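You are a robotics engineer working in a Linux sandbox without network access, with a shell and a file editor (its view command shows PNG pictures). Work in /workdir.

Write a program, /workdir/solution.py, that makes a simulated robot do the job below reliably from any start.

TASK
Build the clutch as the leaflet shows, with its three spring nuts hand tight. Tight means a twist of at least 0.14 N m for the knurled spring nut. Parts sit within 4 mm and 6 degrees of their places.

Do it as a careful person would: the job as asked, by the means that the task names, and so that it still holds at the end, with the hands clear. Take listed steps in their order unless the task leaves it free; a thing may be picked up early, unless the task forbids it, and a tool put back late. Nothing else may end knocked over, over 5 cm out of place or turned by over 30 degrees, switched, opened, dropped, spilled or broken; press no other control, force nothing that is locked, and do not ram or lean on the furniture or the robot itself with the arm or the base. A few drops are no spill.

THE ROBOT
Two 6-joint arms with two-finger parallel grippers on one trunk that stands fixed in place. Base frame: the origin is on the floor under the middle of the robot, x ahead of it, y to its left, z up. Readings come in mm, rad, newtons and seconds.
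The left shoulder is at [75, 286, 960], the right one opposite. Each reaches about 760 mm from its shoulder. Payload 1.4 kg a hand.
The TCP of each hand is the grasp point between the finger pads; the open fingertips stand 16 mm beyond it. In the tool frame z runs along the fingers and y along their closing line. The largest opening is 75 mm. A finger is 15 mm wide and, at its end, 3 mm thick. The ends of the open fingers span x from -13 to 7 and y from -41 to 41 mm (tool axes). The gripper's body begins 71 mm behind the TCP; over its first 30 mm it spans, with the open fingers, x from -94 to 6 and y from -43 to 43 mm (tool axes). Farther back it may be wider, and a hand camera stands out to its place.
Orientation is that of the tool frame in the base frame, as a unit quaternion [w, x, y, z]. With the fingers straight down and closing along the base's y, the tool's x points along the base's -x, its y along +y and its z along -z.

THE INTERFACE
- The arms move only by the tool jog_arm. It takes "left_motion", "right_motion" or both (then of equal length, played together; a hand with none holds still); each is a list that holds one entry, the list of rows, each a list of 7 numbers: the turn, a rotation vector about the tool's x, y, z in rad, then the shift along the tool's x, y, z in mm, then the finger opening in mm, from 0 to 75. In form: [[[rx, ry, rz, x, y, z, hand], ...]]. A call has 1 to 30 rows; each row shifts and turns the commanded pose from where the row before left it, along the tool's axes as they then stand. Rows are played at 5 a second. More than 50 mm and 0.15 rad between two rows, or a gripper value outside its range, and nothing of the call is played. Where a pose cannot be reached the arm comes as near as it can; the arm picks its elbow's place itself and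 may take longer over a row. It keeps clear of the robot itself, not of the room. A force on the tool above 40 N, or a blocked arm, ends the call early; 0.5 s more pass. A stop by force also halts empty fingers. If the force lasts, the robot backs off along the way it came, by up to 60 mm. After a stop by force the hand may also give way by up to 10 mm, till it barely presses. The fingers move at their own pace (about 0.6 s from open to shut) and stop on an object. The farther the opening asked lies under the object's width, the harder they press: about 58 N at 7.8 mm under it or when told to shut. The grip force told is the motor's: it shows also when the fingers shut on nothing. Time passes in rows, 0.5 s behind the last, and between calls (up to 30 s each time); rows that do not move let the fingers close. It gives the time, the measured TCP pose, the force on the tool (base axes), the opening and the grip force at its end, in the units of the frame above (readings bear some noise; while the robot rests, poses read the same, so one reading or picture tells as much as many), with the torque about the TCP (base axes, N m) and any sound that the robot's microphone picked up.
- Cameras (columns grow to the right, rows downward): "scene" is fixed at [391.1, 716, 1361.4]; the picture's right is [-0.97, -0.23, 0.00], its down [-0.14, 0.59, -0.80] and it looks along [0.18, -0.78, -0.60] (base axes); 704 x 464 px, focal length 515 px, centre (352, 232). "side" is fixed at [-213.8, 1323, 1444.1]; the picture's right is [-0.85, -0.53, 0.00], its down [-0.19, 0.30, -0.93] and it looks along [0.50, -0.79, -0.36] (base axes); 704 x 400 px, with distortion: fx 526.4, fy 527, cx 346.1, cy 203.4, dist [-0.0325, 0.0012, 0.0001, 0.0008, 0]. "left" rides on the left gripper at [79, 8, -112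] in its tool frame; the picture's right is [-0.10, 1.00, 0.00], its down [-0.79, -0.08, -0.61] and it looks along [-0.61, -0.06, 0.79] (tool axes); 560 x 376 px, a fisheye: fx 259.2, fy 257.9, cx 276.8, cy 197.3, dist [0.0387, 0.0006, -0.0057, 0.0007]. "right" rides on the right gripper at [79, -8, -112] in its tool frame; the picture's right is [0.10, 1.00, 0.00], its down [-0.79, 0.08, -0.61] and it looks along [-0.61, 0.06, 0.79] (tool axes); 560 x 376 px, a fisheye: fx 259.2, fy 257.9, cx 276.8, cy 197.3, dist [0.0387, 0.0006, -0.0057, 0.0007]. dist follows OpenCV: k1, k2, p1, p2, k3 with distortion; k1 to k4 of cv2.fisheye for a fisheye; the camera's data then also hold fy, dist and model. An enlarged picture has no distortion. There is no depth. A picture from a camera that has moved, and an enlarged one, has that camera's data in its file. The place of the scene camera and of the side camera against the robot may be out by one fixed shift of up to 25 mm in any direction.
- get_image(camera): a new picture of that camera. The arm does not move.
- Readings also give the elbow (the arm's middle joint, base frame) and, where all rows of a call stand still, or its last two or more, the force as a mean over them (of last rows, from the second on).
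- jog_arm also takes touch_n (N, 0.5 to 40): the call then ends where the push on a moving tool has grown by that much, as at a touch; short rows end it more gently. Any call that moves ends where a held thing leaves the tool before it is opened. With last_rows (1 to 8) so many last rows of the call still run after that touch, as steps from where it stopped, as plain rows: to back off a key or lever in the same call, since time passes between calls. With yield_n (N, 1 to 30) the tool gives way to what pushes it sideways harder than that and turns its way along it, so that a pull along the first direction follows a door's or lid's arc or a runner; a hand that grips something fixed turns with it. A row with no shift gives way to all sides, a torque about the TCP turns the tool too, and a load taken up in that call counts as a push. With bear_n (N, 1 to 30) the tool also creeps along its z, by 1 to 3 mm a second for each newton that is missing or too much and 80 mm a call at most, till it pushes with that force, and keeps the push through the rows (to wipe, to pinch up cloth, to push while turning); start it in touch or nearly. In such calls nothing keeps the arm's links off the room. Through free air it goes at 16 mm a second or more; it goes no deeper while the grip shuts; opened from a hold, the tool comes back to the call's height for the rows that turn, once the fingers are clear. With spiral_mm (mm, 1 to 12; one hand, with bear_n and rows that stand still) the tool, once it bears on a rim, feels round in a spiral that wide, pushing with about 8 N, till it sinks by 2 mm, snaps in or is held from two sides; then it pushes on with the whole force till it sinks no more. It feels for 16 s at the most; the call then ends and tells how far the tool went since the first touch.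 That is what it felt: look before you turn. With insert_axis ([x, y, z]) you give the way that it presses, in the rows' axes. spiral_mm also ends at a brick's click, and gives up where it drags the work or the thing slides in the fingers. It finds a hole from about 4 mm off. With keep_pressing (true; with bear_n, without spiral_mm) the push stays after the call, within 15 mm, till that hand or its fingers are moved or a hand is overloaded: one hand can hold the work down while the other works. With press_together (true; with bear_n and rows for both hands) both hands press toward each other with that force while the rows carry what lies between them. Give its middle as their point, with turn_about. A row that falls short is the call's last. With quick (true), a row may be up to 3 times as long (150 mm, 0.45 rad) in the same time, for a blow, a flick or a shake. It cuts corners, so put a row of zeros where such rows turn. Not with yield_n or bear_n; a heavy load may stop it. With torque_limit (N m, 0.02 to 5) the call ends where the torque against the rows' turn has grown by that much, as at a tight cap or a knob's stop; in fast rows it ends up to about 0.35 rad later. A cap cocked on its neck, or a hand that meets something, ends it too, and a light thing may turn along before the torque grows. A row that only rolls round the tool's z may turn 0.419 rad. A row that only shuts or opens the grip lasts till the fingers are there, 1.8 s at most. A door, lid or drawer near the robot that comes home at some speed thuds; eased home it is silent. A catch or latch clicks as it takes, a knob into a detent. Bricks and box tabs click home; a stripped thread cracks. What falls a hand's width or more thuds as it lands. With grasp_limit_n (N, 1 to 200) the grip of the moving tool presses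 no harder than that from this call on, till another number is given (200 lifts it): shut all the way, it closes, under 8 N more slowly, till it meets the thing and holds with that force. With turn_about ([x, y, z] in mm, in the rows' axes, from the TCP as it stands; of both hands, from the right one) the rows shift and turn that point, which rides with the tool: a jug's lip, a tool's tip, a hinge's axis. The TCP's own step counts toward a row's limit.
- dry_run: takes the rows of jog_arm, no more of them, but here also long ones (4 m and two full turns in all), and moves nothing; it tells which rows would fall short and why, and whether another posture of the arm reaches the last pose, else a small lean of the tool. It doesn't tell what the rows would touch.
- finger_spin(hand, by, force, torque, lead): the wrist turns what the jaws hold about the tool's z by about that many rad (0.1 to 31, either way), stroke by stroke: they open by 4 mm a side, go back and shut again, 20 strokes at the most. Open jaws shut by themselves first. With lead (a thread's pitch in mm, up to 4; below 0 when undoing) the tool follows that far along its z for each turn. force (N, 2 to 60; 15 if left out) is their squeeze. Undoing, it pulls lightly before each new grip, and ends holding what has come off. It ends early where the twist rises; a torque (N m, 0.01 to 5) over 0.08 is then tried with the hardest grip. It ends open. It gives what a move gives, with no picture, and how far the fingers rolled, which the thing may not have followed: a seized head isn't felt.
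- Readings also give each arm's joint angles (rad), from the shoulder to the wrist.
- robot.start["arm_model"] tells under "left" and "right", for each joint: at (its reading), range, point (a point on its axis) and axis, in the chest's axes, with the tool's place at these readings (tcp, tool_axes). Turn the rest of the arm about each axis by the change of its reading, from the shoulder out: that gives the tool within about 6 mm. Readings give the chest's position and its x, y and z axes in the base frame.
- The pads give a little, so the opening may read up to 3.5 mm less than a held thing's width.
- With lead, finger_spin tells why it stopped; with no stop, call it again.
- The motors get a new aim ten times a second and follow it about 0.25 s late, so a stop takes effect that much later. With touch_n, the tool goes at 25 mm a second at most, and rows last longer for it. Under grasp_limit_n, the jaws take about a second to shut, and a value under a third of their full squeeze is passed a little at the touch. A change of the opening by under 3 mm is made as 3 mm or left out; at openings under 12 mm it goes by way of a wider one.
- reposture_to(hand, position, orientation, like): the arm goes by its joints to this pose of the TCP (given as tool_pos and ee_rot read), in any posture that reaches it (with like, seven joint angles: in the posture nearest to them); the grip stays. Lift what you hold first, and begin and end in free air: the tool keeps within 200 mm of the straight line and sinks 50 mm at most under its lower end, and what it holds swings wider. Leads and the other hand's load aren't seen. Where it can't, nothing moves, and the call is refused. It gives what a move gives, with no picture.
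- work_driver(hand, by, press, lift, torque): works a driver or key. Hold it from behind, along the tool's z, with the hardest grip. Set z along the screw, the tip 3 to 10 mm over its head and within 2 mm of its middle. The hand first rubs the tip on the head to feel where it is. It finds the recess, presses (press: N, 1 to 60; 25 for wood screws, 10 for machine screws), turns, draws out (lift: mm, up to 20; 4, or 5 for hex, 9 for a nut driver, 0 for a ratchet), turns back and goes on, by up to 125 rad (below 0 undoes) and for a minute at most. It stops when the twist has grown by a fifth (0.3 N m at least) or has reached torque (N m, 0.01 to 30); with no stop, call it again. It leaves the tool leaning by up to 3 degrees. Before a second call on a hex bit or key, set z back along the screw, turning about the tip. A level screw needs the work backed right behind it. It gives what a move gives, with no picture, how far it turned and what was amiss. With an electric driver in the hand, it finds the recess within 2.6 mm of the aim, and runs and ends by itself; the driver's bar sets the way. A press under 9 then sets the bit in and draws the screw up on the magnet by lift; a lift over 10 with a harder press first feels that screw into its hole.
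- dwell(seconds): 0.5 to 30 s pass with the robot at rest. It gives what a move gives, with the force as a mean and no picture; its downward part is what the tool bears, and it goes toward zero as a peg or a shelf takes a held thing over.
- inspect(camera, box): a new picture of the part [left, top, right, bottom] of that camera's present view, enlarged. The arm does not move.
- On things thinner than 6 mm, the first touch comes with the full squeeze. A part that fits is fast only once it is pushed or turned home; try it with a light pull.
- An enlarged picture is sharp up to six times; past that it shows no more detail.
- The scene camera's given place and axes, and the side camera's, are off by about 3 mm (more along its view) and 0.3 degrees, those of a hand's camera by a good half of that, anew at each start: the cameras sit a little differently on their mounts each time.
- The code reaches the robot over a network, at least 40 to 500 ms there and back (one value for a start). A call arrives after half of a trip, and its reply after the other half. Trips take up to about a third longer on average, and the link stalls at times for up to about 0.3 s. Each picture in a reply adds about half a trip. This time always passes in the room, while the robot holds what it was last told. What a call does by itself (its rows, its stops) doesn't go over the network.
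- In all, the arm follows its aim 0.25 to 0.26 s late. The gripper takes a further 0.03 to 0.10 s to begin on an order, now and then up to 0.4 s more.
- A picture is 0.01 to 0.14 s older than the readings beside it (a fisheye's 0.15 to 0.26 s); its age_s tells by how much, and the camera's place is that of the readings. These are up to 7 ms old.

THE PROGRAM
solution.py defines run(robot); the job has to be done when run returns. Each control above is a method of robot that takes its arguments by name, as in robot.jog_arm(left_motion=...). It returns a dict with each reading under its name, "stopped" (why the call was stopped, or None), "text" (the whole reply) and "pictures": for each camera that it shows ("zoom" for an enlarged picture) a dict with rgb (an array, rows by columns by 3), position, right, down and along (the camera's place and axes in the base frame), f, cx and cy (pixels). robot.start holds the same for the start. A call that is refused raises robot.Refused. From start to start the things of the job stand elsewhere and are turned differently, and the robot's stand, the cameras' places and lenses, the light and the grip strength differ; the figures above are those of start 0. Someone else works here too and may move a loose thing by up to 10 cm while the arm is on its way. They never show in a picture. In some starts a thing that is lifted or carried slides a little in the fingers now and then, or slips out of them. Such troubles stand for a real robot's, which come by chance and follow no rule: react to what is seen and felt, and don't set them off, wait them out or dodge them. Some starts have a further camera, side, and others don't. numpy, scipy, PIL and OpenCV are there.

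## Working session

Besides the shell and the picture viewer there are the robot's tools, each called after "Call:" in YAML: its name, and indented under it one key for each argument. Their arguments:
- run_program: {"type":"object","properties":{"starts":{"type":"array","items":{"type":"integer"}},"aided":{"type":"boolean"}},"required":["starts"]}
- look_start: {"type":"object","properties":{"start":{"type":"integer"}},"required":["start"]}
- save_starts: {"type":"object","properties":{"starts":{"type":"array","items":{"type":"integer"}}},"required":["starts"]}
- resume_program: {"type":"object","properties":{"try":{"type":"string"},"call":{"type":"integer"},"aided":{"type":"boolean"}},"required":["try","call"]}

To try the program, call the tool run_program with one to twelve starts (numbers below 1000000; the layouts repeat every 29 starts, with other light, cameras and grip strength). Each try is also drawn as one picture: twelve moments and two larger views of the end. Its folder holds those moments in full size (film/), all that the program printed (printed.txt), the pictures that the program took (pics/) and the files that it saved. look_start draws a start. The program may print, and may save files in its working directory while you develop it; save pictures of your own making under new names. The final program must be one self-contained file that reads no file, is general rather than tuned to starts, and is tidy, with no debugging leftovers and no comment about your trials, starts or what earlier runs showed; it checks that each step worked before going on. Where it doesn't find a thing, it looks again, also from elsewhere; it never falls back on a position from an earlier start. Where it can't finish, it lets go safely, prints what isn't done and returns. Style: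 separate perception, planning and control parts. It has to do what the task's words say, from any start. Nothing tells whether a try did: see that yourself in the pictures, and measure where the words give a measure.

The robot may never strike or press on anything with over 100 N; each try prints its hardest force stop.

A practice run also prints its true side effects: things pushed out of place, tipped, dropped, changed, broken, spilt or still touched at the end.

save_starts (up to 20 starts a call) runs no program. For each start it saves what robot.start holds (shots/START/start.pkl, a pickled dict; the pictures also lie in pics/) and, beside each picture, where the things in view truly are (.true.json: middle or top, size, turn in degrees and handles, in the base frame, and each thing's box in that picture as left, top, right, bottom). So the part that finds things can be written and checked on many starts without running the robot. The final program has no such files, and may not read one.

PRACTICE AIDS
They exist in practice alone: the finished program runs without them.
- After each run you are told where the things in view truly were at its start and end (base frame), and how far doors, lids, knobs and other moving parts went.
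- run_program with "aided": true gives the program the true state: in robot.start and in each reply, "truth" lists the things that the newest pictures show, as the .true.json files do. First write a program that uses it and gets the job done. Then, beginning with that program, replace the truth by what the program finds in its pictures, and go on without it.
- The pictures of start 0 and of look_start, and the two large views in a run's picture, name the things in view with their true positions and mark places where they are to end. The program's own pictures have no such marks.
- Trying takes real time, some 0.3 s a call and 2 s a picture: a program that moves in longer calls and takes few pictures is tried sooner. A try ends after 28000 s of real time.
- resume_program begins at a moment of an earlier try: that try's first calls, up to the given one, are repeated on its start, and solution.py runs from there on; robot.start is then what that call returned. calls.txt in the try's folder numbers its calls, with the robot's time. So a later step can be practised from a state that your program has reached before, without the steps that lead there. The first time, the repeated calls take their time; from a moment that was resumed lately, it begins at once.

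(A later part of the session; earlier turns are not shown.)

```bash
cd /workdir && ./T 030; grep -h "tighten\|TIGHT" runs/030_start232/log.txt runs/030_start236/log.txt | cut -c1-150; cp -r src bak/v3
```

```text
030_start232 cp 15 2377 cpu 121.00 rss 217 | [4]424s friction slipped out of right hand; [13]1271s BLOCKED; [15]1971s setdown
030_start233 cp 15 2002 cpu 149.73 rss 239 | [7]593s BLOCKED; [9]699s cup is no longer where it was; [9]773s BLOCKED; [10]826s BLOCKED; [13]1010s BLOCKED
030_start236 cp 15 2318 cpu 131.24 rss 249 | [5]440s lifter has met something; [5]557s BLOCKED; [9]893s BLOCKED; [12]1053s setdown; [14]1492s setdown
030_start241 cp 15 2058 cpu 179.90 rss 233 | [-]159s SURVEYED missing ['spring']; [5]509s BLOCKED; [12]927s setdown
1533 c865   tighten [0.07 0.12 0.14 0.15 0.17] idle [0.04 0.02 0.03 0.05 0.02] 38.00
1548 c873   tighten [0.05 0.13 0.18 0.15 0.18] idle [0.04 0.02 0.03 0.05 0.02] 38.00
1564 c882   tighten [0.07 0.3  0.18 0.16 0.35] idle [0.04 0.02 0.03 0.05 0.02] 43.00
1581 c891   tighten [0.   0.16 0.19 0.2  0.06] idle [0.04 0.02 0.03 0.05 0.02] 43.00
1596 c899   tighten [0.33 0.12 0.38 0.15 0.02] idle [0.04 0.02 0.03 0.05 0.02] 48.00
1604 c904 TIGHT True
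1929 c1016   tighten [0.04 0.14 0.36 0.09 0.09] idle [ 0.04  0.   -0.07  0.05  0.04] 38.00
1944 c1024   tighten [-0.06  0.15  0.27  0.13  0.14] idle [ 0.04  0.   -0.07  0.05  0.04] 38.00
1952 c1029 TIGHT True
2345 c1178   tighten [ 0.22  0.19 -0.01  0.1   0.19] idle [-0.01  0.02  0.06  0.04  0.06] 38.00
2360 c1186   tighten [0.11 0.19 0.16 0.24 0.05] idle [-0.01  0.02  0.06  0.04  0.06] 38.00
2367 c1191 TIGHT True
1451 c1044   tighten [-0.03  0.09  0.17  0.07  0.22] idle [ 0.07  0.01 -0.02  0.01 -0.  ] 38.00
1464 c1052   tighten [-0.02  0.16  0.31  0.17  0.12] idle [ 0.07  0.01 -0.02  0.01 -0.  ] 38.00
1481 c1064   tighten [0.07 0.31 0.11 0.01 0.17] idle [ 0.07  0.01 -0.02  0.01 -0.  ] 38.00
1487 c1069 TIGHT True
1833 c1224   tighten [0.14 0.17 0.14 0.08 0.01] idle [-0.02  0.04  0.04  0.02  0.08] 38.00
1845 c1232   tighten [ 0.2   0.19  0.2   0.12 -0.13] idle [-0.02  0.04  0.04  0.02  0.08] 38.00
1862 c1244   tighten [ 0.16 -0.02  0.15  0.2   0.01] idle [-0.02  0.04  0.04  0.02  0.08] 43.00
1876 c1254   tighten [0.19 0.18 0.15 0.01 0.14] idle [-0.02  0.04  0.04  0.02  0.08] 48.00
1889 c1262   tighten [0.04 0.17 0.18 0.28 0.19] idle [-0.02  0.04  0.04  0.02  0.08] 53.00
1901 c1270   tighten [ 0.16  0.2   0.16 -0.02  0.19] idle [-0.02  0.04  0.04  0.02  0.08] 53.00
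1915 c1279   tighten [-0.03  0.16  0.29  0.06  0.09] idle [-0.02  0.04  0.04  0.02  0.08] 55.00
1922 c1284 TIGHT True
2207 c1410   tighten [ 0.   -0.08 -0.02  0.03 -0.04] idle [0.07 0.1  0.03 0.03 0.1 ] 38.00
2222 c1420   tighten [ 0.01 -0.02 -0.02  0.02 -0.04] idle [0.07 0.1  0.03 0.03 0.1 ] 38.00
2236 c1429   tighten [ 0.   -0.06 -0.    0.03 -0.03] idle [0.07 0.1  0.03 0.03 0.1 ] 43.00
2249 c1438   tighten [-0.05 -0.01  0.06  0.04 -0.04] idle [0.07 0.1  0.03 0.03 0.1 ] 48.00
2263 c1448   tighten [0.07 0.02 0.04 0.16 0.03] idle [0.07 0.1  0.03 0.03 0.1 ] 53.00
2276 c1456   tighten [-0.    0.22  0.15  0.16  0.07] idle [0.07 0.1  0.03 0.03 0.1 ] 55.00
2288 c1464   tighten [-0.03  0.09  0.2   0.2   0.4 ] idle [0.07 0.1  0.03 0.03 0.1 ] 55.00
2302 c1473   tighten [-0.07  0.16  0.25  0.29 -0.11] idle [0.07 0.1  0.03 0.03 0.1 ] 55.00
2309 c1478 TIGHT True
```

View /workdir/runs/030_start236/film.png

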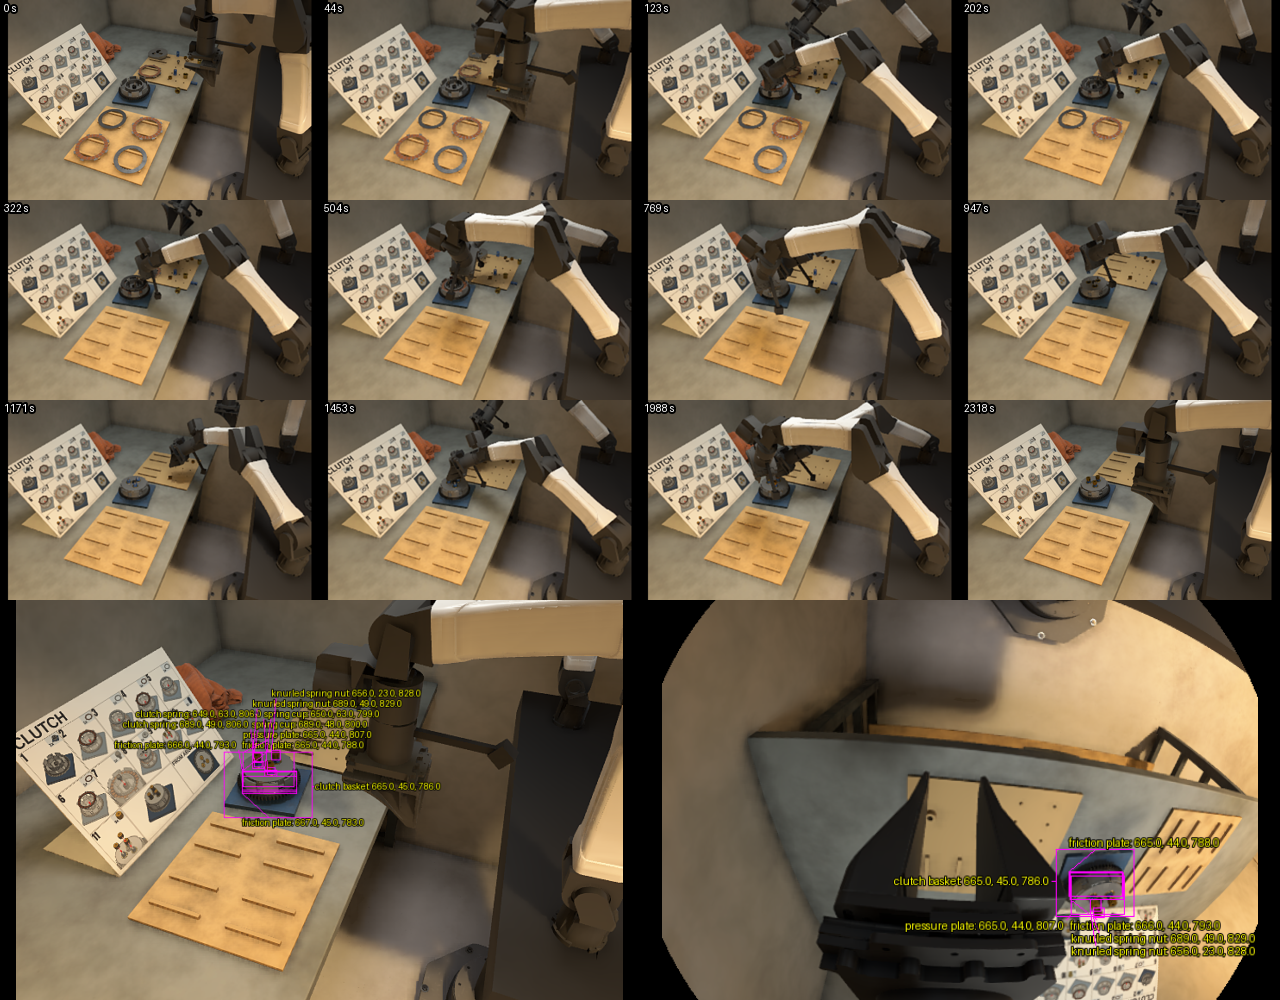

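```bash
cd /workdir; for d in runs/030_*; do echo $d $(stat -c %y $d/dbg/001* | cut -c12-19) $(stat -c %y $d/log.txt | cut -c12-19); done; W=200 ./S runs/030_start236 5 6 | grep -v " q 0" | head -40; echo; W=200 ./S runs/030_start233 7 11 | grep -v " q 0" | grep -B3 -A3 "BLOCKED\|TROUBLE"
```

```text
runs/030_start232 21:30:51 22:36:40
runs/030_start233 21:30:53 22:35:04
runs/030_start236 21:30:53 22:46:59
runs/030_start241 21:30:54 22:30:05
 395 c305 CHECKPOINT 5
 399 c308 MOVE clutch lifter [ 557.4 -273.3  749. ] tilt 0.0 yaw 0.0 right cost 2.44 pitch 60 rest False
 411 c317   lower -0.2,-0.3,-16.4/0 -0.0,0.2,-11.7/0 -0.8,0.1,-6.7/0 -0.6,0.7,-2.0/1 -0.5,-0.3,-0.1/1 turn [ 0.   0.1 -0.1]
 414 c320 grip 14.30 expected 15.50 False
 416 c322 in hand [ 0.6  0.4 -0.7] [-0.4  0.3  0.8]
 416 c322 placing [ 0.  -0.  47.2] tilt 0.0 yaw 140.0 pitch 60 cost 1.99
 440 c341   lower -0.1,1.0,-34.4/-6 -0.7,-0.0,-33.0/-0 -0.4,-0.1,-25.3/-1 0.6,-0.3,-17.8/-2 0.5,0.0,-11.0/-2 0.0,-1.5,-6.1/1 -3.0,-1.0,-3.6/4 -3.6,-2.2,-3.0/5 -3.0,-1.2,-3.3/6 -1.3,-0.8,-4.3/8 -0.1,-0
 440 c341 TROUBLE the clutch lifter has met something 
 458 c353   lower 0.3,1.6,-13.4/-1 1.3,0.2,-9.5/-1 0.6,0.5,-6.3/-2 0.8,0.2,-2.3/-3 -0.7,0.1,-1.2/-1 -0.6,-0.4,0.1/-1 turn [ 0.1 -0.   0. ]
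 471 c362 MOVE clutch lifter [ 489.2 -284.3  749. ] tilt 0.0 yaw 0.2 right cost 2.48 pitch 60 rest False
 485 c372   lower -0.5,0.2,-17.5/0 0.3,0.1,-11.8/-0 0.1,-0.3,-7.3/0 0.6,0.1,-2.2/0 0.4,-0.8,0.0/0 turn [ 0.  -0.1  0.1]
 487 c374 grip 14.60 expected 15.50 False
 489 c376 in hand [-0.5  0.  -1.9] [ 0.1  0.5 -0.2]
 489 c376 placing [ 0.  -0.  47.6] tilt 0.0 yaw 140.0 pitch 60 cost 2.05
 511 c390   lower 0.1,0.3,-37.0/-4 -0.8,-0.2,-33.7/0 -0.1,0.8,-23.1/-4 -0.9,-0.5,-17.9/-2 0.4,1.1,-9.0/-4 -1.5,-0.4,-5.7/-0 -1.0,0.7,1.7/-2 turn [0.2 0.2 0. ]
 519 c401   lined [ 1.  -0.3  1.9] [-0.1 -0.1  0.1]
 523 c406   lined [ 0.4 -0.7 -1.5] [-0.1 -0.  -0.1]
 531 c415   lined [ 0.6 -1.2 -0.1] [-0.2 -0.  -0. ]
 540 c425   lined [ 0.4 -1.  -1.1] [-0.3  0.1 -0. ]
 549 c435   lined [ 1.  -0.2  1.5] [ 0.1  0.  -0. ]
 557 c443   lower 1.0,-0.2,-10.6/-6 -0.4,-0.5,-10.2/-4 0.4,-0.3,-6.9/-4 -0.7,-0.2,-6.8/-1 -0.8,-0.4,-6.7/2 -1.2,-0.4,-7.1/5 -1.2,-0.1,-6.4/6 -1.3,0.1,-6.3/7 -1.2,-0.2,-6.3/7 turn [-0.3  0.4  0. ]
 557 c443 BLOCKED 6.29
 561 c444   felt about 3.00 -0.33
 565 c445   felt about 5.00 6.65
 565 c445   lower -1.6,0.3,0.4/0 turn [ 0.   0.5 -0. ]
 565 c446 release [ 0.5  1.5 47.2] tilt 0.5 yaw 140.0
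 572 c452 seated ['#180', '#181'] 0.75(43,t1) 0.30(56,t2) [ 0.3  0.1 43.1] tilt 1.3 yaw 140.0

 576 c432   lined [ 0.6 -0.4  1.7] [-0.1 -0.1 -0.1]
 585 c442   lined [ 0.2  0.1 -2.2] [0.2 0.1 0.1]
 593 c450   lower 0.2,0.1,-24.3/-4 -1.1,-0.7,-24.5/-1 0.1,0.4,-21.4/-1 0.0,-0.3,-18.9/-0 0.2,0.1,-17.1/1 -0.3,-0.3,-16.8/4 0.3,-0.8,-16.3/6 -0.1,0.2,-16.2/7 0.1,-0.2,-16.0/7 turn [-0.   0.1 -0. ]
 593 c450 BLOCKED 16.05
 597 c451   felt about 3.00 8.94
 601 c455   lower 0.7,0.5,-7.1/-2 -0.0,0.8,-6.6/0 -0.1,0.4,-0.8/-2 -0.1,0.4,-0.8/-1 0.9,-0.1,2.3/-4 turn [ 0.3 -0.1 -0.1]
 603 c460   lined [-0.2  0.6  3.1] [ 0.   0.1 -0. ]
--
 689 c546 seated ['#251', '#252'] 0.72(49,t1) 0.20(70,t1) 0.28(69,t14) 0.30(66,t18) 0.24(65,t18) 0.26(65,t19) 0.24(67,t19) 0.29(67,t20) 0.20(69,t3) [-20.6 -12.6  49.2] tilt 0.8 yaw -39.9
 689 c546 CHECKPOINT 9
 693 c549 MOVE spring cup [ 528.7 -288.   749. ] tilt 0.0 yaw 0.0 right cost 0.99 pitch 45 rest False
 699 c553 TROUBLE the spring cup is no longer where it was 
 706 c557 search ['spring cup'] [ 529. -288.  740.]
 713 c563 MOVE spring cup [ 600.8 -263.8  749. ] tilt 0.0 yaw -0.0 right cost 0.99 pitch 45 rest False
 726 c571   lower -0.0,-0.6,-19.6/0 -0.2,-0.1,-13.2/-1 -0.8,-0.6,-8.0/-2 0.1,-0.5,-3.4/-1 0.6,0.1,0.8/-2 turn [-0.1 -0.   0.1]
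--
 765 c612   lower 0.4,-0.1,-23.2/-6 -0.7,-0.7,-24.3/-1 -1.2,0.2,-22.1/-1 -0.4,0.2,-19.2/-0 0.9,0.4,-15.9/-1 0.0,-0.2,-14.0/0 -0.6,0.8,-10.8/0 -0.2,0.4,-7.1/-1 -0.1,0.1,-4.4/-0 0.0,-0.3,-1.3/-0 -0.3,-0
 766 c616   lined [-0.1 -0.   2.2] [-0.   0.2 -0.3]
 773 c622   lower -0.1,-0.0,-10.4/-2 0.1,-0.3,-9.1/-0 -0.3,-0.4,-8.9/3 -1.0,-0.4,-8.1/5 -2.2,-0.7,-7.4/6 -1.4,-1.9,-6.8/6 -1.8,-1.9,-6.3/6 turn [-0.5  0.7 -0.1]
 773 c622 BLOCKED 6.32
 776 c623   felt about 3.00 5.03
 777 c624   lower -0.6,-0.5,-1.2/1 -0.8,-0.3,0.7/0 turn [-0.3  0.1 -0.1]
 777 c625 release [ 20.2 -11.6  60. ] tilt 5.4 yaw -59.7
--
 818 c657   lower 0.4,-0.6,-23.0/-2 -1.2,-0.5,-18.4/0 -0.1,-0.3,-9.3/-2 0.1,0.9,-3.3/-1 -0.0,-0.2,-0.3/-1 turn [ 0.1 -0.  -0.2]
 818 c660   lined [-0.3  0.1 -2.1] [ 0.1  0.  -0.1]
 826 c667   lower -0.3,0.1,-23.7/-1 -0.5,-0.3,-21.6/0 -0.2,-0.5,-17.4/-1 -1.3,-0.8,-17.0/2 -1.4,-1.0,-16.9/5 -1.4,-1.0,-16.9/7 -1.2,-0.9,-16.7/7 -1.2,-0.6,-16.7/7 turn [-0.3  0.5  0.2]
 826 c667 BLOCKED 16.71
 830 c668   felt about 3.00 -0.10
 833 c669   felt about 5.00 12.98
 835 c671   lower 1.6,1.2,-3.7/-6 1.9,1.0,-1.1/-6 0.7,2.2,0.7/-6 turn [ 0.1 -0.4  0.2]
```

```bash
cd /workdir && cp tmp/built.py solution.py && cat src/c_vision.py; cat tmp/lean.py tmp/fake.py; ls runs/029_start907/views | grep -v "_left\|_right" | tr '\n' ' '; echo; ls runs/029_start906/views | grep -v "_left\|_right" | tr '\n' ' '
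```

```text
from b_shapes import *


# ======================================================================================
# PERCEPTION 1: cameras, and fitting a model's edges to a picture
# ======================================================================================
def sample(image, pixels):
    """Bilinear values of an image at an array of pixel coordinates."""
    grid = (pixels.reshape(pixels.shape[0], -1, 2) - 0.5).astype(np.float32)
    values = cv2.remap(image, grid, None, cv2.INTER_LINEAR, borderMode=cv2.BORDER_REPLICATE)
    return values.reshape(pixels.shape[:-1] + image.shape[2:])


class View:
    """A picture with its lens, the pose that was read for it and the pose that it is believed to have."""

    def __init__(self, camera, picture):
        self.camera = camera
        self.rgb = picture["rgb"]
        self.size = np.array(self.rgb.shape[1::-1])
        axes = np.array([picture["right"], picture["down"], picture["along"]]).T
        self.read_pose = frame(picture["position"], Rotation.from_matrix(axes).as_matrix())
        self.pose = self.read_pose
        self.focal = np.array([picture["f"], picture.get("fy", picture["f"])])
        self.centre = np.array([picture["cx"], picture["cy"]])
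        self.model, self.dist = picture.get("model"), picture.get("dist")
        self.blockers = []
        self.cache = {}

    @property
    def eye(self):
        return self.pose[:3, 3]

    def project(self, points, pose=None):
        q = apply(inv(self.pose if pose is None else pose), points)
        if self.model == "fisheye":
            r = np.maximum(np.hypot(q[..., 0], q[..., 1]), 1e-9)
            t = np.arctan2(r, q[..., 2])
            xy = q[..., :2] * (t * np.polyval(np.r_[self.dist[3::-1], 1], t * t) / r)[..., None]
        else:
            xy = q[..., :2] / np.maximum(q[..., 2:], 1e-3)
            if self.model:
                r2 = np.minimum((xy * xy).sum(-1, keepdims=True), 4.0)
                xy = xy * (1 + r2 * (self.dist[0] + r2 * self.dist[1]))
        return xy * self.focal + self.centre

    def ground(self, pixel, height):
        """The point at a height (or at each of some heights) that shows at a pixel of an enlarged picture."""
        ray = self.pose[:3, :3] @ np.r_[(pixel - self.centre) / self.focal, 1.0]
        return self.eye + np.multiply.outer((height - self.eye[2]) / min(ray[2], -0.05), ray)

    def covers(self, pixels, border=3):
        return ((pixels > border) & (pixels < self.size - border)).all(-1)

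    def scale_at(self, point):
        """Pixels per mm at a point."""
        return self.focal[0] / max(float((point - self.eye) @ self.pose[:3, 2]), 20.0)

    def gradients(self, blur):
        if blur not in self.cache:
            image = np.log(cv2.GaussianBlur(self.rgb.astype(np.float32), (0, 0), blur) + 25)
            self.cache[blur] = [cv2.Sobel(image, cv2.CV_32F, *order, scale=blur / 8) for order in ((1, 0), (0, 1))]
        return self.cache[blur]

    def orientations(self, spread):
        """Edge directions as doubled-angle vectors, evened out for contrast and then spread."""
        key = ("orientations", spread)
        if key not in self.cache:
            gx, gy = self.gradients(1.5)
            xx, yy, xy = (gx * gx).sum(2), (gy * gy).sum(2), (gx * gy).sum(2)
            level = cv2.GaussianBlur(np.sqrt(xx + yy), (0, 0), 4.5) + 0.015
            field = np.dstack([xx - yy, 2 * xy]) / (xx + yy + level ** 2)[..., None]
            self.cache[key] = cv2.GaussianBlur(field, (0, 0), spread)
        return self.cache[key]

    def unexplained(self, solids, spread):
        """The edge directions without the edges of some solids."""
        field = self.orientations(0.5).copy()
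        for shape, pose in solids:
            points, tangents = self.outline(shape, pose)
            strokes = self.project(apply(pose, points[:, None] + tangents[:, None] * [[-2.8], [2.8]]))
            cv2.polylines(field, list(strokes.astype(np.int32)), False, (0, 0), int(1.5 * self.scale_at(pose[:3, 3])) + 4)
        return cv2.GaussianBlur(field, (0, 0), spread)

    def hidden(self, points, blockers=()):
        out = np.zeros(len(points), bool)
        for shape, pose in (*self.blockers, *blockers):
            back = inv(pose)
            out[~out] = shape.hides(apply(back, points[~out]), apply(back, self.eye))
        return out

    def shows(self, points, share=1.0):
        """Whether that share of some points is in the picture and not behind a hand."""
        return np.mean(self.covers(self.project(points)) & ~self.hidden(points)) >= share

    def outline(self, shape, pose, blockers=(), coarse_only=False):
        """The visible edge points of a shape with their tangents, in the shape's frame."""
        points, tangents, coarse = shape.edges(apply(inv(pose), self.eye))
        world = apply(pose, points)
        across = np.linalg.norm(np.cross(tangents @ pose[:3, :3].T, unit(world - self.eye)), axis=1)
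        seen = self.covers(self.project(world)) & (across > 0.25) & (coarse | (not coarse_only))
        seen[seen] = ~self.hidden(world[seen], [(shape, pose), *blockers])
        return points[seen], tangents[seen]

    def trace(self, points, tangents, pose):
        """Pixels and image normals of edge points."""
        pixels = self.project(apply(pose, points))
        along = unit(self.project(apply(pose, points + 0.1 * tangents)) - pixels)
        return pixels, np.c_[-along[:, 1], along[:, 0]]

    def edge_candidates(self, pixels, normals, reach, blur):
        """For each point the offsets and strengths of the four best edges along its normal."""
        step = max(1.0, 0.7 * blur)
        offsets = np.arange(-int(reach / step) - 1, int(reach / step) + 2) * step
        gx, gy = (sample(g, pixels[:, None] + normals[:, None] * offsets[:, None]) for g in self.gradients(blur))
        across = ((gx * normals[:, :1, None] + gy * normals[:, 1:, None]) ** 2).sum(2)
        agreement = across / ((gx * gx + gy * gy).sum(2) + 1e-9)
        e = np.sqrt(across)
        before, here, after = e[:, :-2], e[:, 1:-1], e[:, 2:]
        strength = ((here > before) & (here >= after)) * here ** 2 / (here ** 2 + 0.025 ** 2) * agreement[:, 1:-1] ** 4
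        refined = offsets[1:-1] + step * np.clip(0.5 * (before - after) / np.minimum(before - 2 * here + after, -1e-9),
                                                 -0.5, 0.5)
        best = np.argsort(-strength, 1)[:, :4]
        return np.take_along_axis(refined, best, 1), np.take_along_axis(strength, best, 1)


class Fit:
    """A fitted pose, the share of its edges that were found, their count and the information that they give."""

    def __init__(self, pose, quality=0.0, count=0, information=np.zeros((6, 6)), surprise=0.0, pull=np.zeros(6)):
        self.pose, self.quality, self.count = pose, quality, count
        self.information, self.surprise, self.pull = information, surprise, pull

    @property
    def score(self):
        return self.quality - 0.002 * self.surprise


def spread(shift, turn_deg, R=np.eye(3)):
    """A pose covariance from standard deviations along and about the axes R."""
    sigma = np.r_[np.broadcast_to(shift, 3), rad(np.broadcast_to(turn_deg, 3))]
    axes = np.kron(np.eye(2), R)
    return axes @ np.diag(sigma ** 2) @ axes.T


def lever(arm):
    """Maps a small motion about one point to the same motion about that point plus arm."""
    L = np.eye(6)
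    L[:3, 3:] = -skew(arm)
    return L


def slide(view, shape, pose, reach_mm, blockers=()):
    """The pose shifted across the line of sight to where the shape's main edges match best, and how well."""
    points, tangents = view.outline(shape, pose, blockers, coarse_only=True)
    if len(points) < 12:
        return pose, 0.0
    pixels, n = view.trace(points, tangents, pose)
    scale = view.scale_at(apply(pose, points.mean(0)))
    reach = int(min(reach_mm * scale, 260)) + 1
    cells = pixels.astype(int)
    low, high = cells.min(0), cells.max(0) + 1
    pattern = np.zeros((high[1] - low[1], high[0] - low[0], 2), np.float32)
    np.add.at(pattern, tuple((cells - low).T[::-1]), np.c_[n[:, 0] ** 2 - n[:, 1] ** 2, 2 * n[:, 0] * n[:, 1]])
    field = cv2.copyMakeBorder(view.orientations(3.0), *[reach] * 4, cv2.BORDER_CONSTANT)
    match = cv2.matchTemplate(field[low[1]:high[1] + 2 * reach, low[0]:high[0] + 2 * reach], pattern, cv2.TM_CCORR)
    move = np.array(cv2.minMaxLoc(match)[3]) - reach
    return shifted(pose, view.pose[:3, :2] @ move / scale), float(match.max()) / len(points)


WIDE = ((20, 2.5, 8.0), (10, 1.5, 4.0), (6, 1.2, 2.2), (4, 1.2, 1.3))
NARROW = WIDE[1:]


def refine(views, shape, pose, prior, covariance, blockers=(), stages=NARROW):
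    """Robust least squares on the distances from the shape's edges to the edges in one or more views."""
    stiffness = np.linalg.inv(covariance)
    for stage, (reach, blur, sigma) in enumerate(stages):
        if stage in (0, len(stages) - 1):
            outlines = [view.outline(shape, pose, blockers) for view in views]
        rows, offsets, strengths = [], [], []
        for view, (points, tangents) in zip(views, outlines):
            if len(points):
                pixels, normals = view.trace(points, tangents, pose)
                world = apply(pose, points)
                slope = np.stack([((view.project(world + 0.01 * e) - pixels) * normals).sum(1) for e in np.eye(3)], 1)
                rows.append(100 * np.c_[slope, np.cross(world - pose[:3, 3], slope)])
                found = view.edge_candidates(pixels, normals, reach, blur)
                offsets.append(found[0])
                strengths.append(found[1])
        if sum(map(len, rows)) < 15:
            return Fit(pose)
        J, offsets, strengths = np.vstack(rows), np.vstack(offsets), np.vstack(strengths)
        step, to_prior = np.zeros(6), offset(prior, pose)
        for _ in range(10):
            miss = offsets - (J @ step)[:, None]
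            pull = strengths * np.exp(-0.5 * (miss / sigma) ** 2)
            total = pull.sum(1)
            weight = total / (total + 0.15)
            information = (J.T * weight) @ J / (3 * sigma ** 2)
            gradient = J.T @ ((pull * miss).sum(1) / (total + 0.15)) / (3 * sigma ** 2)
            step += np.linalg.solve(information + stiffness, gradient + stiffness @ (to_prior - step))
        pose = nudged(pose, step)
    away = offset(pose, prior)
    return Fit(pose, float(weight.mean()), len(weight), information, float(away @ stiffness @ away), stiffness @ away)


def locate(view, shape, prior, covariance, blockers=(), guesses=None, good=1.0):
    """The best fit of a shape in a view, tried from its expected pose or from several guesses."""
    reach = 3 * np.sqrt(np.linalg.eigvalsh(covariance[:3, :3])[-1])
    best = Fit(prior)
    for guess in guesses or [prior]:
        starts = [guess]
        slid = slide(view, shape, guess, reach, blockers)[0]
        if norm(slid[:3, 3] - guess[:3, 3]) * view.scale_at(guess[:3, 3]) > 3:
            starts.insert(0, slid)
        for start, stages in itertools.product(starts, (NARROW, WIDE)):
            fit = refine([view], shape, start, prior, covariance, blockers, stages)
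            if fit.score > best.score:
                best = fit
            if best.score > good:
                break
        if best.score > good:
            break
    return polish(view, shape, best, prior, covariance, blockers)


def polish(view, shape, fit, prior, covariance, blockers):
    """The best of a fit and its lookalikes."""
    if not fit.count:
        return fit
    end_on = shape is SPRING and SPRING.end_on(apply(inv(fit.pose), view.eye))
    starts = [fit.pose] + ([] if end_on else shape.lookalikes(fit.pose))
    return max((refine([view], shape, start, prior, covariance, blockers, NARROW[1:]) for start in starts),
               key=lambda other: other.score)


def matches(view, field, shape, poses, yaws):
    """For many poses of a shape: how well its main edges agree with a field of edge directions at the best of some
    turns about its axis, and the poses so turned."""
    scores, spins = np.zeros((len(yaws), len(poses))), np.array([frame(R=rot_z(yaw)) for yaw in yaws])
    for row, spin in zip(scores, spins):
        eye = apply(inv(frame(poses[:, :3, 3].mean(0)) @ spin), view.eye)
        points, tangents, coarse = shape.edges(eye)
        chosen = np.flatnonzero(coarse & ~shape.hides(points, eye))
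        chosen = chosen[np.linspace(0, len(chosen) - 1, 110).astype(int)]
        for first in range(0, len(poses), 500):
            batch = (poses[first:first + 500] @ spin).transpose(0, 2, 1)
            world = points[chosen] @ batch[:, :3, :3] + batch[:, 3:, :3]
            pixels = view.project(world)
            u, v = np.moveaxis(unit(view.project(world + tangents[chosen] @ batch[:, :3, :3]) - pixels), -1, 0)
            found = sample(field, pixels)
            agreement = found[..., 0] * (v * v - u * u) - found[..., 1] * 2 * u * v
            row[first:first + 500] = (agreement * view.covers(pixels)).mean(1)
    return scores.max(0), poses @ spins[scores.argmax(0)]


def grid(centre, half, step):
    return centre + np.stack(np.meshgrid(*(np.arange(-h, h + 1, step) for h in half), [0.0]), -1).reshape(-1, 3)


def scan(view, shape, centre, half, yaws, count=3):
    """The level poses around a centre at which a shape's main edges match best, the best first."""
    scale = view.scale_at(centre)
    step = max(3.0, 2.5 / scale)
    spots, best = grid(centre, half, step), []
    scores, poses = matches(view, view.orientations(round(0.7 * step * scale)), shape, frames(spots, np.eye(3)), yaws)
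    for _ in range(count):
        best.append(poses[scores.argmax()])
        scores[np.linalg.norm(spots - best[-1][:3, 3], axis=1) < 50.0] = -1
    return best
import sys,glob,time;sys.path.insert(0,'/workdir/tmp')
from se import *
import h_look,types,dev
from j_job import *
ims=[]
for run,cp,pat,shape in(('907',2,'seated1_',STEEL),('906',2,'seated2_',FRICTION)):
  job=dev.restore(f'runs/029_start{run}/cp/{cp}.pkl');W=job.world;found=None
  for p in sorted(glob.glob(f'runs/029_start{run}/views/{pat}*'))[:2]:
    vs,e=views_of(p)
    for v in vs:
        S=[(k,T) for k,T in e['solids'] if not(k==STEEL.name and norm((T-W.basket)[:2,3])<8)]
        w=fake(S);out=[];w.missing=lambda s:[shape]*(len(w.loose)==k)
        h_look.log=lambda *a:out.append('%s:%.2f'%(a[1].astype(int).tolist(),a[2]) if a[0]=='rims' else '>%s %.2f %s;'%(a[3] and a[3][:3],a[2],a[4]))
        h_look.keep=lambda *a,**k:0
        s=Scout(types.SimpleNamespace(zoom=lambda *a:v),w);k=len(w.loose);s.find_plates(types.SimpleNamespace(name=v.camera),v,W.basket[:3,3],130)
        print(run,v.camera,*out)
        found=found or next((t for t in w.loose[k:]),None)
        ims.append(cv2.resize(dev.draw(v,[(t.shape,t.pose) for t in w.loose[k:]]),(330,330)))
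  if found:
    W.built.pop();W.loose.append(found);W.follow(found);t=time.time()
    m,rest=job.planner.next_move(found,job.planner.seat(shape))
    print(time.time()-t,m and (m.arm.name,m.cost,deg(np.arccos(-m.pick.tool[2,2])),m.pick.tool[:3,1]),rest)
cv2.imwrite('tmp/o.png',np.hstack(ims))
import sys; sys.path.insert(0,'/workdir'); sys.path.insert(0,'/workdir/src')
from e_world import *
class FE:
    def __init__(s,solids): s.p=dict(solids)
    def pose(s,n): return s.p[n]
    def camera(s,v): return v.pose
def fake(solids):
    w=World(FE(solids));w.fixtures=[SH[n] for n,_ in solids if n in Estimator.THINGS];w.loose=[Thing(SH[n],p) for n,p in solids if n not in Estimator.THINGS];return w
014_wide.pkl 015_identify_plate.pkl 016_identify_plate.pkl 017_identify_plate.pkl 018_identify_plate.pkl 019_identify_plate.pkl 020_identify_plate.pkl 021_identify_plate.pkl 031_wide.pkl 032_identify_plate.pkl 033_identify_plate.pkl 034_identify_plate.pkl 035_identify_plate.pkl 036_identify_small.pkl 037_identify_small.pkl 038_identify_small.pkl 039_identify_small.pkl 040_identify_small.pkl 041_identify_small.pkl 042_identify_small.pkl 043_identify_small.pkl 044_identify_small.pkl 045_identify_small.pkl 047_wide.pkl 048_identify_plate.pkl 049_identify_plate.pkl 050_identify_plate.pkl 051_identify_small.pkl 053_wide.pkl 054_identify_plate.pkl 055_identify_plate.pkl 056_identify_plate.pkl 057_identify_small.pkl 058_identify_small.pkl 060_wide.pkl 061_identify_plate.pkl 062_identify_plate.pkl 064_wide.pkl 103_wide.pkl 104_identify_plate.pkl 105_identify_plate.pkl 106_identify_plate.pkl 109_wide.pkl 110_identify_plate.pkl 111_identify_plate.pkl 112_identify_plate.pkl 115_wide.pkl 118_wide.pkl 121_wide.pkl 122_identify_plate.pkl 123_identify_plate.pkl 125_wide.pkl 172_wide.pkl 196_wide.pkl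 197_identify_small.pkl 198_identify_small.pkl 199_identify_small.pkl 255_wide.pkl 256_identify_plate.pkl 257_identify_plate.pkl 258_identify_plate.pkl 259_identify_small.pkl 262_wide.pkl 263_identify_plate.pkl 264_identify_plate.pkl 265_identify_plate.pkl 266_identify_small.pkl 269_wide.pkl 272_wide.pkl 275_wide.pkl 276_identify_plate.pkl 277_identify_small.pkl 278_identify_small.pkl 279_identify_small.pkl 282_wide.pkl 283_identify_plate.pkl 284_identify_small.pkl 286_wide.pkl 287_identify_small.pkl 289_wide.pkl 291_wide.pkl 292_identify_plate.pkl 294_wide.pkl 295_identify_small.pkl 297_wide.pkl 298_identify_plate.pkl 302_wide.pkl 303_identify_plate.pkl 304_identify_plate.pkl 305_identify_plate.pkl 306_identify_plate.pkl 309_wide.pkl 310_identify_plate.pkl 311_identify_plate.pkl 312_identify_plate.pkl 313_identify_plate.pkl 314_identify_small.pkl 317_wide.pkl 318_identify_plate.pkl 319_identify_small.pkl 322_wide.pkl 326_wide.pkl 327_identify_plate.pkl 329_wide.pkl 330_identify_plate.pkl 331_identify_small.pkl 333_wide.pkl 334_identify_plate.pkl 335_identify_small.pkl 336_identify_small.pkl 338_wide.pkl 339_identify_small.pkl 341_wide.pkl 342_identify_plate.pkl 344_wide.pkl 346_wide.pkl 347_identify_plate.pkl 348_identify_plate.pkl 351_wide.pkl 352_identify_plate.pkl 353_identify_plate.pkl 354_identify_plate.pkl 355_identify_small.pkl 358_wide.pkl 359_identify_plate.pkl 360_identify_plate.pkl 361_identify_plate.pkl 362_identify_small.pkl 365_wide.pkl 366_identify_small.pkl 367_identify_small.pkl 370_wide.pkl 374_wide.pkl 375_identify_small.pkl 377_wide.pkl 378_identify_plate.pkl 379_identify_small.pkl 381_wide.pkl 382_identify_small.pkl 384_wide.pkl 386_wide.pkl 387_identify_plate.pkl 389_wide.pkl 390_identify_plate.pkl 391_identify_small.pkl 393_wide.pkl 394_identify_plate.pkl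 395_identify_plate.pkl 397_wide.pkl 466_wide.pkl 535_wide.pkl 610_wide.pkl 611_identify_plate.pkl 612_identify_plate.pkl 613_identify_plate.pkl 614_identify_small.pkl 615_identify_small.pkl 618_wide.pkl 619_identify_plate.pkl 620_identify_plate.pkl 621_identify_plate.pkl 622_identify_small.pkl 625_wide.pkl 626_identify_small.pkl 629_wide.pkl 630_identify_plate.pkl 631_identify_plate.pkl 634_wide.pkl 635_identify_plate.pkl 636_identify_small.pkl 637_identify_small.pkl 638_identify_small.pkl 640_wide.pkl 641_identify_plate.pkl 642_identify_small.pkl 644_wide.pkl 645_identify_small.pkl 647_wide.pkl 649_wide.pkl 650_identify_plate.pkl 652_wide.pkl 653_identify_small.pkl 655_wide.pkl 656_identify_plate.pkl 660_wide.pkl 661_identify_plate.pkl 662_identify_plate.pkl 663_identify_plate.pkl 664_identify_plate.pkl 665_identify_small.pkl 666_identify_small.pkl 669_wide.pkl 670_identify_plate.pkl 671_identify_plate.pkl 672_identify_plate.pkl 673_identify_plate.pkl 674_identify_small.pkl 677_wide.pkl 678_identify_plate.pkl 679_identify_plate.pkl 680_identify_small.pkl 683_wide.pkl 684_identify_plate.pkl 688_wide.pkl 689_identify_plate.pkl 691_wide.pkl 692_identify_plate.pkl 693_identify_small.pkl 695_wide.pkl 696_identify_small.pkl 697_identify_small.pkl 699_wide.pkl 700_identify_small.pkl 701_identify_small.pkl 703_wide.pkl 704_identify_plate.pkl 706_wide.pkl 707_identify_small.pkl 708_identify_small.pkl 709_identify_small.pkl 710_identify_small.pkl 712_wide.pkl 713_identify_plate.pkl 714_identify_plate.pkl 717_wide.pkl 718_identify_plate.pkl 719_identify_plate.pkl 720_identify_plate.pkl 721_identify_small.pkl 722_identify_small.pkl 725_wide.pkl 726_identify_plate.pkl 727_identify_plate.pkl 728_identify_plate.pkl 729_identify_small.pkl 732_wide.pkl 733_identify_small.pkl 734_identify_small.pkl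 737_wide.pkl 738_identify_plate.pkl 742_wide.pkl 743_identify_small.pkl 745_wide.pkl 746_identify_plate.pkl 747_identify_small.pkl 749_wide.pkl 750_identify_small.pkl 751_identify_small.pkl 752_identify_small.pkl 754_wide.pkl 756_wide.pkl 757_identify_plate.pkl 759_wide.pkl 760_identify_small.pkl 762_wide.pkl 763_identify_plate.pkl 764_identify_plate.pkl 766_wide.pkl 767_identify_small.pkl 769_wide.pkl 770_identify_small.pkl 772_wide.pkl 775_wide.pkl 776_identify_plate.pkl 777_identify_plate.pkl 780_wide.pkl 781_identify_small.pkl 785_wide.pkl 786_identify_plate.pkl 787_identify_small.pkl 788_identify_small.pkl 789_identify_small.pkl 791_wide.pkl 792_identify_plate.pkl 794_wide.pkl 795_identify_plate.pkl 797_wide.pkl 798_identify_plate.pkl 799_identify_small.pkl 803_wide.pkl 804_identify_plate.pkl 805_identify_plate.pkl 806_identify_plate.pkl 807_identify_small.pkl 809_wide.pkl 810_identify_small.pkl 811_identify_small.pkl 813_wide.pkl 814_identify_small.pkl 815_identify_small.pkl 817_wide.pkl 818_identify_small.pkl 819_identify_small.pkl 822_wide.pkl 823_identify_plate.pkl 826_wide.pkl 827_identify_plate.pkl 828_identify_plate.pkl 829_identify_plate.pkl 830_identify_small.pkl 833_wide.pkl 834_identify_plate.pkl 836_wide.pkl 837_identify_plate.pkl 839_wide.pkl 840_identify_plate.pkl 841_identify_plate.pkl 844_wide.pkl 845_identify_plate.pkl 846_identify_small.pkl 849_wide.pkl 850_identify_plate.pkl 851_identify_plate.pkl 852_identify_plate.pkl 853_identify_plate.pkl 854_identify_small.pkl 857_wide.pkl 858_identify_small.pkl 859_identify_small.pkl 861_wide.pkl 862_identify_small.pkl 864_wide.pkl 867_wide.pkl 868_identify_plate.pkl 871_wide.pkl 872_identify_small.pkl 875_wide.pkl 876_identify_small.pkl 878_wide.pkl 879_identify_plate.pkl 881_wide.pkl 882_identify_plate.pkl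 883_identify_plate.pkl 885_wide.pkl 886_identify_plate.pkl 887_identify_small.pkl 890_wide.pkl 891_identify_plate.pkl 892_identify_plate.pkl 893_identify_plate.pkl 894_identify_small.pkl 895_identify_small.pkl seated0_169.pkl seated0_92.pkl seated0_95.pkl seated0_98.pkl seated1_193.pkl seated2_244.pkl seated2_247.pkl seated2_250.pkl seated2_600.pkl seated2_603.pkl seated2_606.pkl 
013_wide.pkl 014_identify_plate.pkl 015_identify_plate.pkl 016_identify_plate.pkl 017_identify_plate.pkl 018_identify_plate.pkl 019_identify_plate.pkl 020_identify_small.pkl 030_wide.pkl 031_identify_plate.pkl 032_identify_plate.pkl 033_identify_plate.pkl 034_identify_plate.pkl 035_identify_small.pkl 036_identify_small.pkl 037_identify_small.pkl 038_identify_small.pkl 039_identify_small.pkl 040_identify_small.pkl 041_identify_small.pkl 042_identify_small.pkl 043_identify_small.pkl 044_identify_small.pkl 045_identify_small.pkl 047_wide.pkl 048_identify_plate.pkl 049_identify_plate.pkl 050_identify_plate.pkl 051_identify_small.pkl 053_wide.pkl 054_identify_plate.pkl 056_wide.pkl 057_identify_plate.pkl 058_identify_plate.pkl 059_identify_plate.pkl 060_identify_plate.pkl 063_wide.pkl 064_identify_plate.pkl 065_identify_plate.pkl 066_identify_plate.pkl 069_wide.pkl 070_identify_plate.pkl 071_identify_plate.pkl 072_identify_plate.pkl 073_identify_small.pkl 074_identify_small.pkl 078_wide.pkl 079_identify_plate.pkl 080_identify_small.pkl 082_wide.pkl 113_wide.pkl 114_identify_plate.pkl 117_wide.pkl 118_identify_plate.pkl 122_wide.pkl 123_identify_plate.pkl 124_identify_plate.pkl 126_wide.pkl 174_wide.pkl 198_wide.pkl 199_identify_small.pkl 229_wide.pkl 230_identify_small.pkl 231_identify_small.pkl 232_identify_small.pkl 238_wide.pkl 239_identify_small.pkl 240_identify_small.pkl 244_wide.pkl 245_identify_small.pkl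 246_identify_small.pkl 250_wide.pkl 251_identify_small.pkl 252_identify_small.pkl 258_wide.pkl 259_identify_small.pkl 260_identify_small.pkl 264_wide.pkl 265_identify_small.pkl 266_identify_small.pkl 270_wide.pkl 271_identify_small.pkl 272_identify_small.pkl 278_wide.pkl 279_identify_small.pkl 280_identify_small.pkl 281_identify_small.pkl 285_wide.pkl 286_identify_small.pkl 287_identify_small.pkl 291_wide.pkl 292_identify_small.pkl 293_identify_small.pkl 299_wide.pkl 300_identify_small.pkl 301_identify_small.pkl 305_wide.pkl 306_identify_small.pkl 307_identify_small.pkl 311_wide.pkl 312_identify_small.pkl 313_identify_small.pkl 319_wide.pkl 320_identify_small.pkl 321_identify_small.pkl 325_wide.pkl 326_identify_small.pkl 327_identify_small.pkl seated0_102.pkl seated0_105.pkl seated0_108.pkl seated0_171.pkl seated1_195.pkl seated2_219.pkl seated2_222.pkl seated2_225.pkl 
```

```bash
cd /workdir && grep -H "slipped out\|swung" runs/0{25,26,27,28,29,30}_*/log.txt | grep -v "start90[67]" | sed 's/runs\///; s/\/log.txt//' | cut -c1-120; echo; grep -H "SLIP" runs/0{26,29,30}_*/log.txt | grep -v "start90[67]" | grep -v "tray\|basket" | awk '{print $1,$6}' | sed 's/runs\///; s/\/log.txt:[0-9]*//' | sort | uniq -c | awk '{printf "%s %s %s; ", $2,$3,$1}'; echo; sed -n '/^class Shape/,/^class /p' src/b_shapes.py | grep -A12 "def rivals\|def lookalikes\|def ways_up"
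```

```text
025_start2: 346 c243 TROUBLE a part slipped out of the right hand
026_start116: 130 c75 TROUBLE the friction plate slipped out of the left hand
026_start125: 173 c111 TROUBLE the friction plate slipped out of the left hand
026_start125: 804 c593 TROUBLE the spring cup has swung round in the left hand
026_start141: 167 c97 TROUBLE the friction plate slipped out of the left hand
029_start136: 189 c110 TROUBLE the steel plate slipped out of the left hand 
029_start136: 358 c231 TROUBLE the steel plate slipped out of the left hand 
030_start232: 424 c247 TROUBLE the friction plate slipped out of the right hand 

026_start116 plate 1; 026_start116 q 2; 026_start120 plate 1; 026_start121 plate 1; 026_start122 plate 1; 026_start126 plate 2; 026_start127 plate 2; 026_start127 q 1; 026_start130 cup 4; 026_start130 plate 1; 026_start130 q 9; 026_start133 plate 2; 026_start135 plate 3; 026_start135 q 1; 026_start141 plate 3; 029_start116 plate 2; 029_start116 q 2; 029_start117 plate 1; 029_start120 plate 4; 029_start125 plate 2; 029_start125 q 5; 029_start129 plate 3; 029_start133 plate 2; 029_start136 plate 2; 029_start141 plate 5; 030_start232 cup 1; 030_start232 plate 1; 030_start233 cup 1; 030_start236 cup 1; 030_start236 plate 3; 030_start236 q 1; 030_start241 plate 1; 
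    def ways_up(self, pose):
        """The poses, either end up, that are the same as this one."""
        return [pose]

    def lookalikes(self, pose):
        """Nearby poses that a fit could mistake for this one."""
        return [pose @ frame(R=rot_z(a)) for a in self.false_turns]

    def rivals(self, pose):
        """Poses that cannot be told from this one in a poor view."""
        return [pose @ frame(R=rot_z(self.period * k / 6)) for k in range(1, 6) if self.period]

    def flipped(self, pose):
        return pose @ turned(np.eye(4), [np.pi, 0, 0], self.height / 2 * UP)

    def untwisted(self, pose, like):
        """A pose of a round shape, with the spin about its axis taken from another pose."""
        return pose if self.period else frame(pose[:3, 3], rot(swing(like[:3, 2], pose[:3, 2])) @ like[:3, :3])

    def middle(self, pose):
        return apply(pose, [0.0, 0.0, self.height / 2])
```

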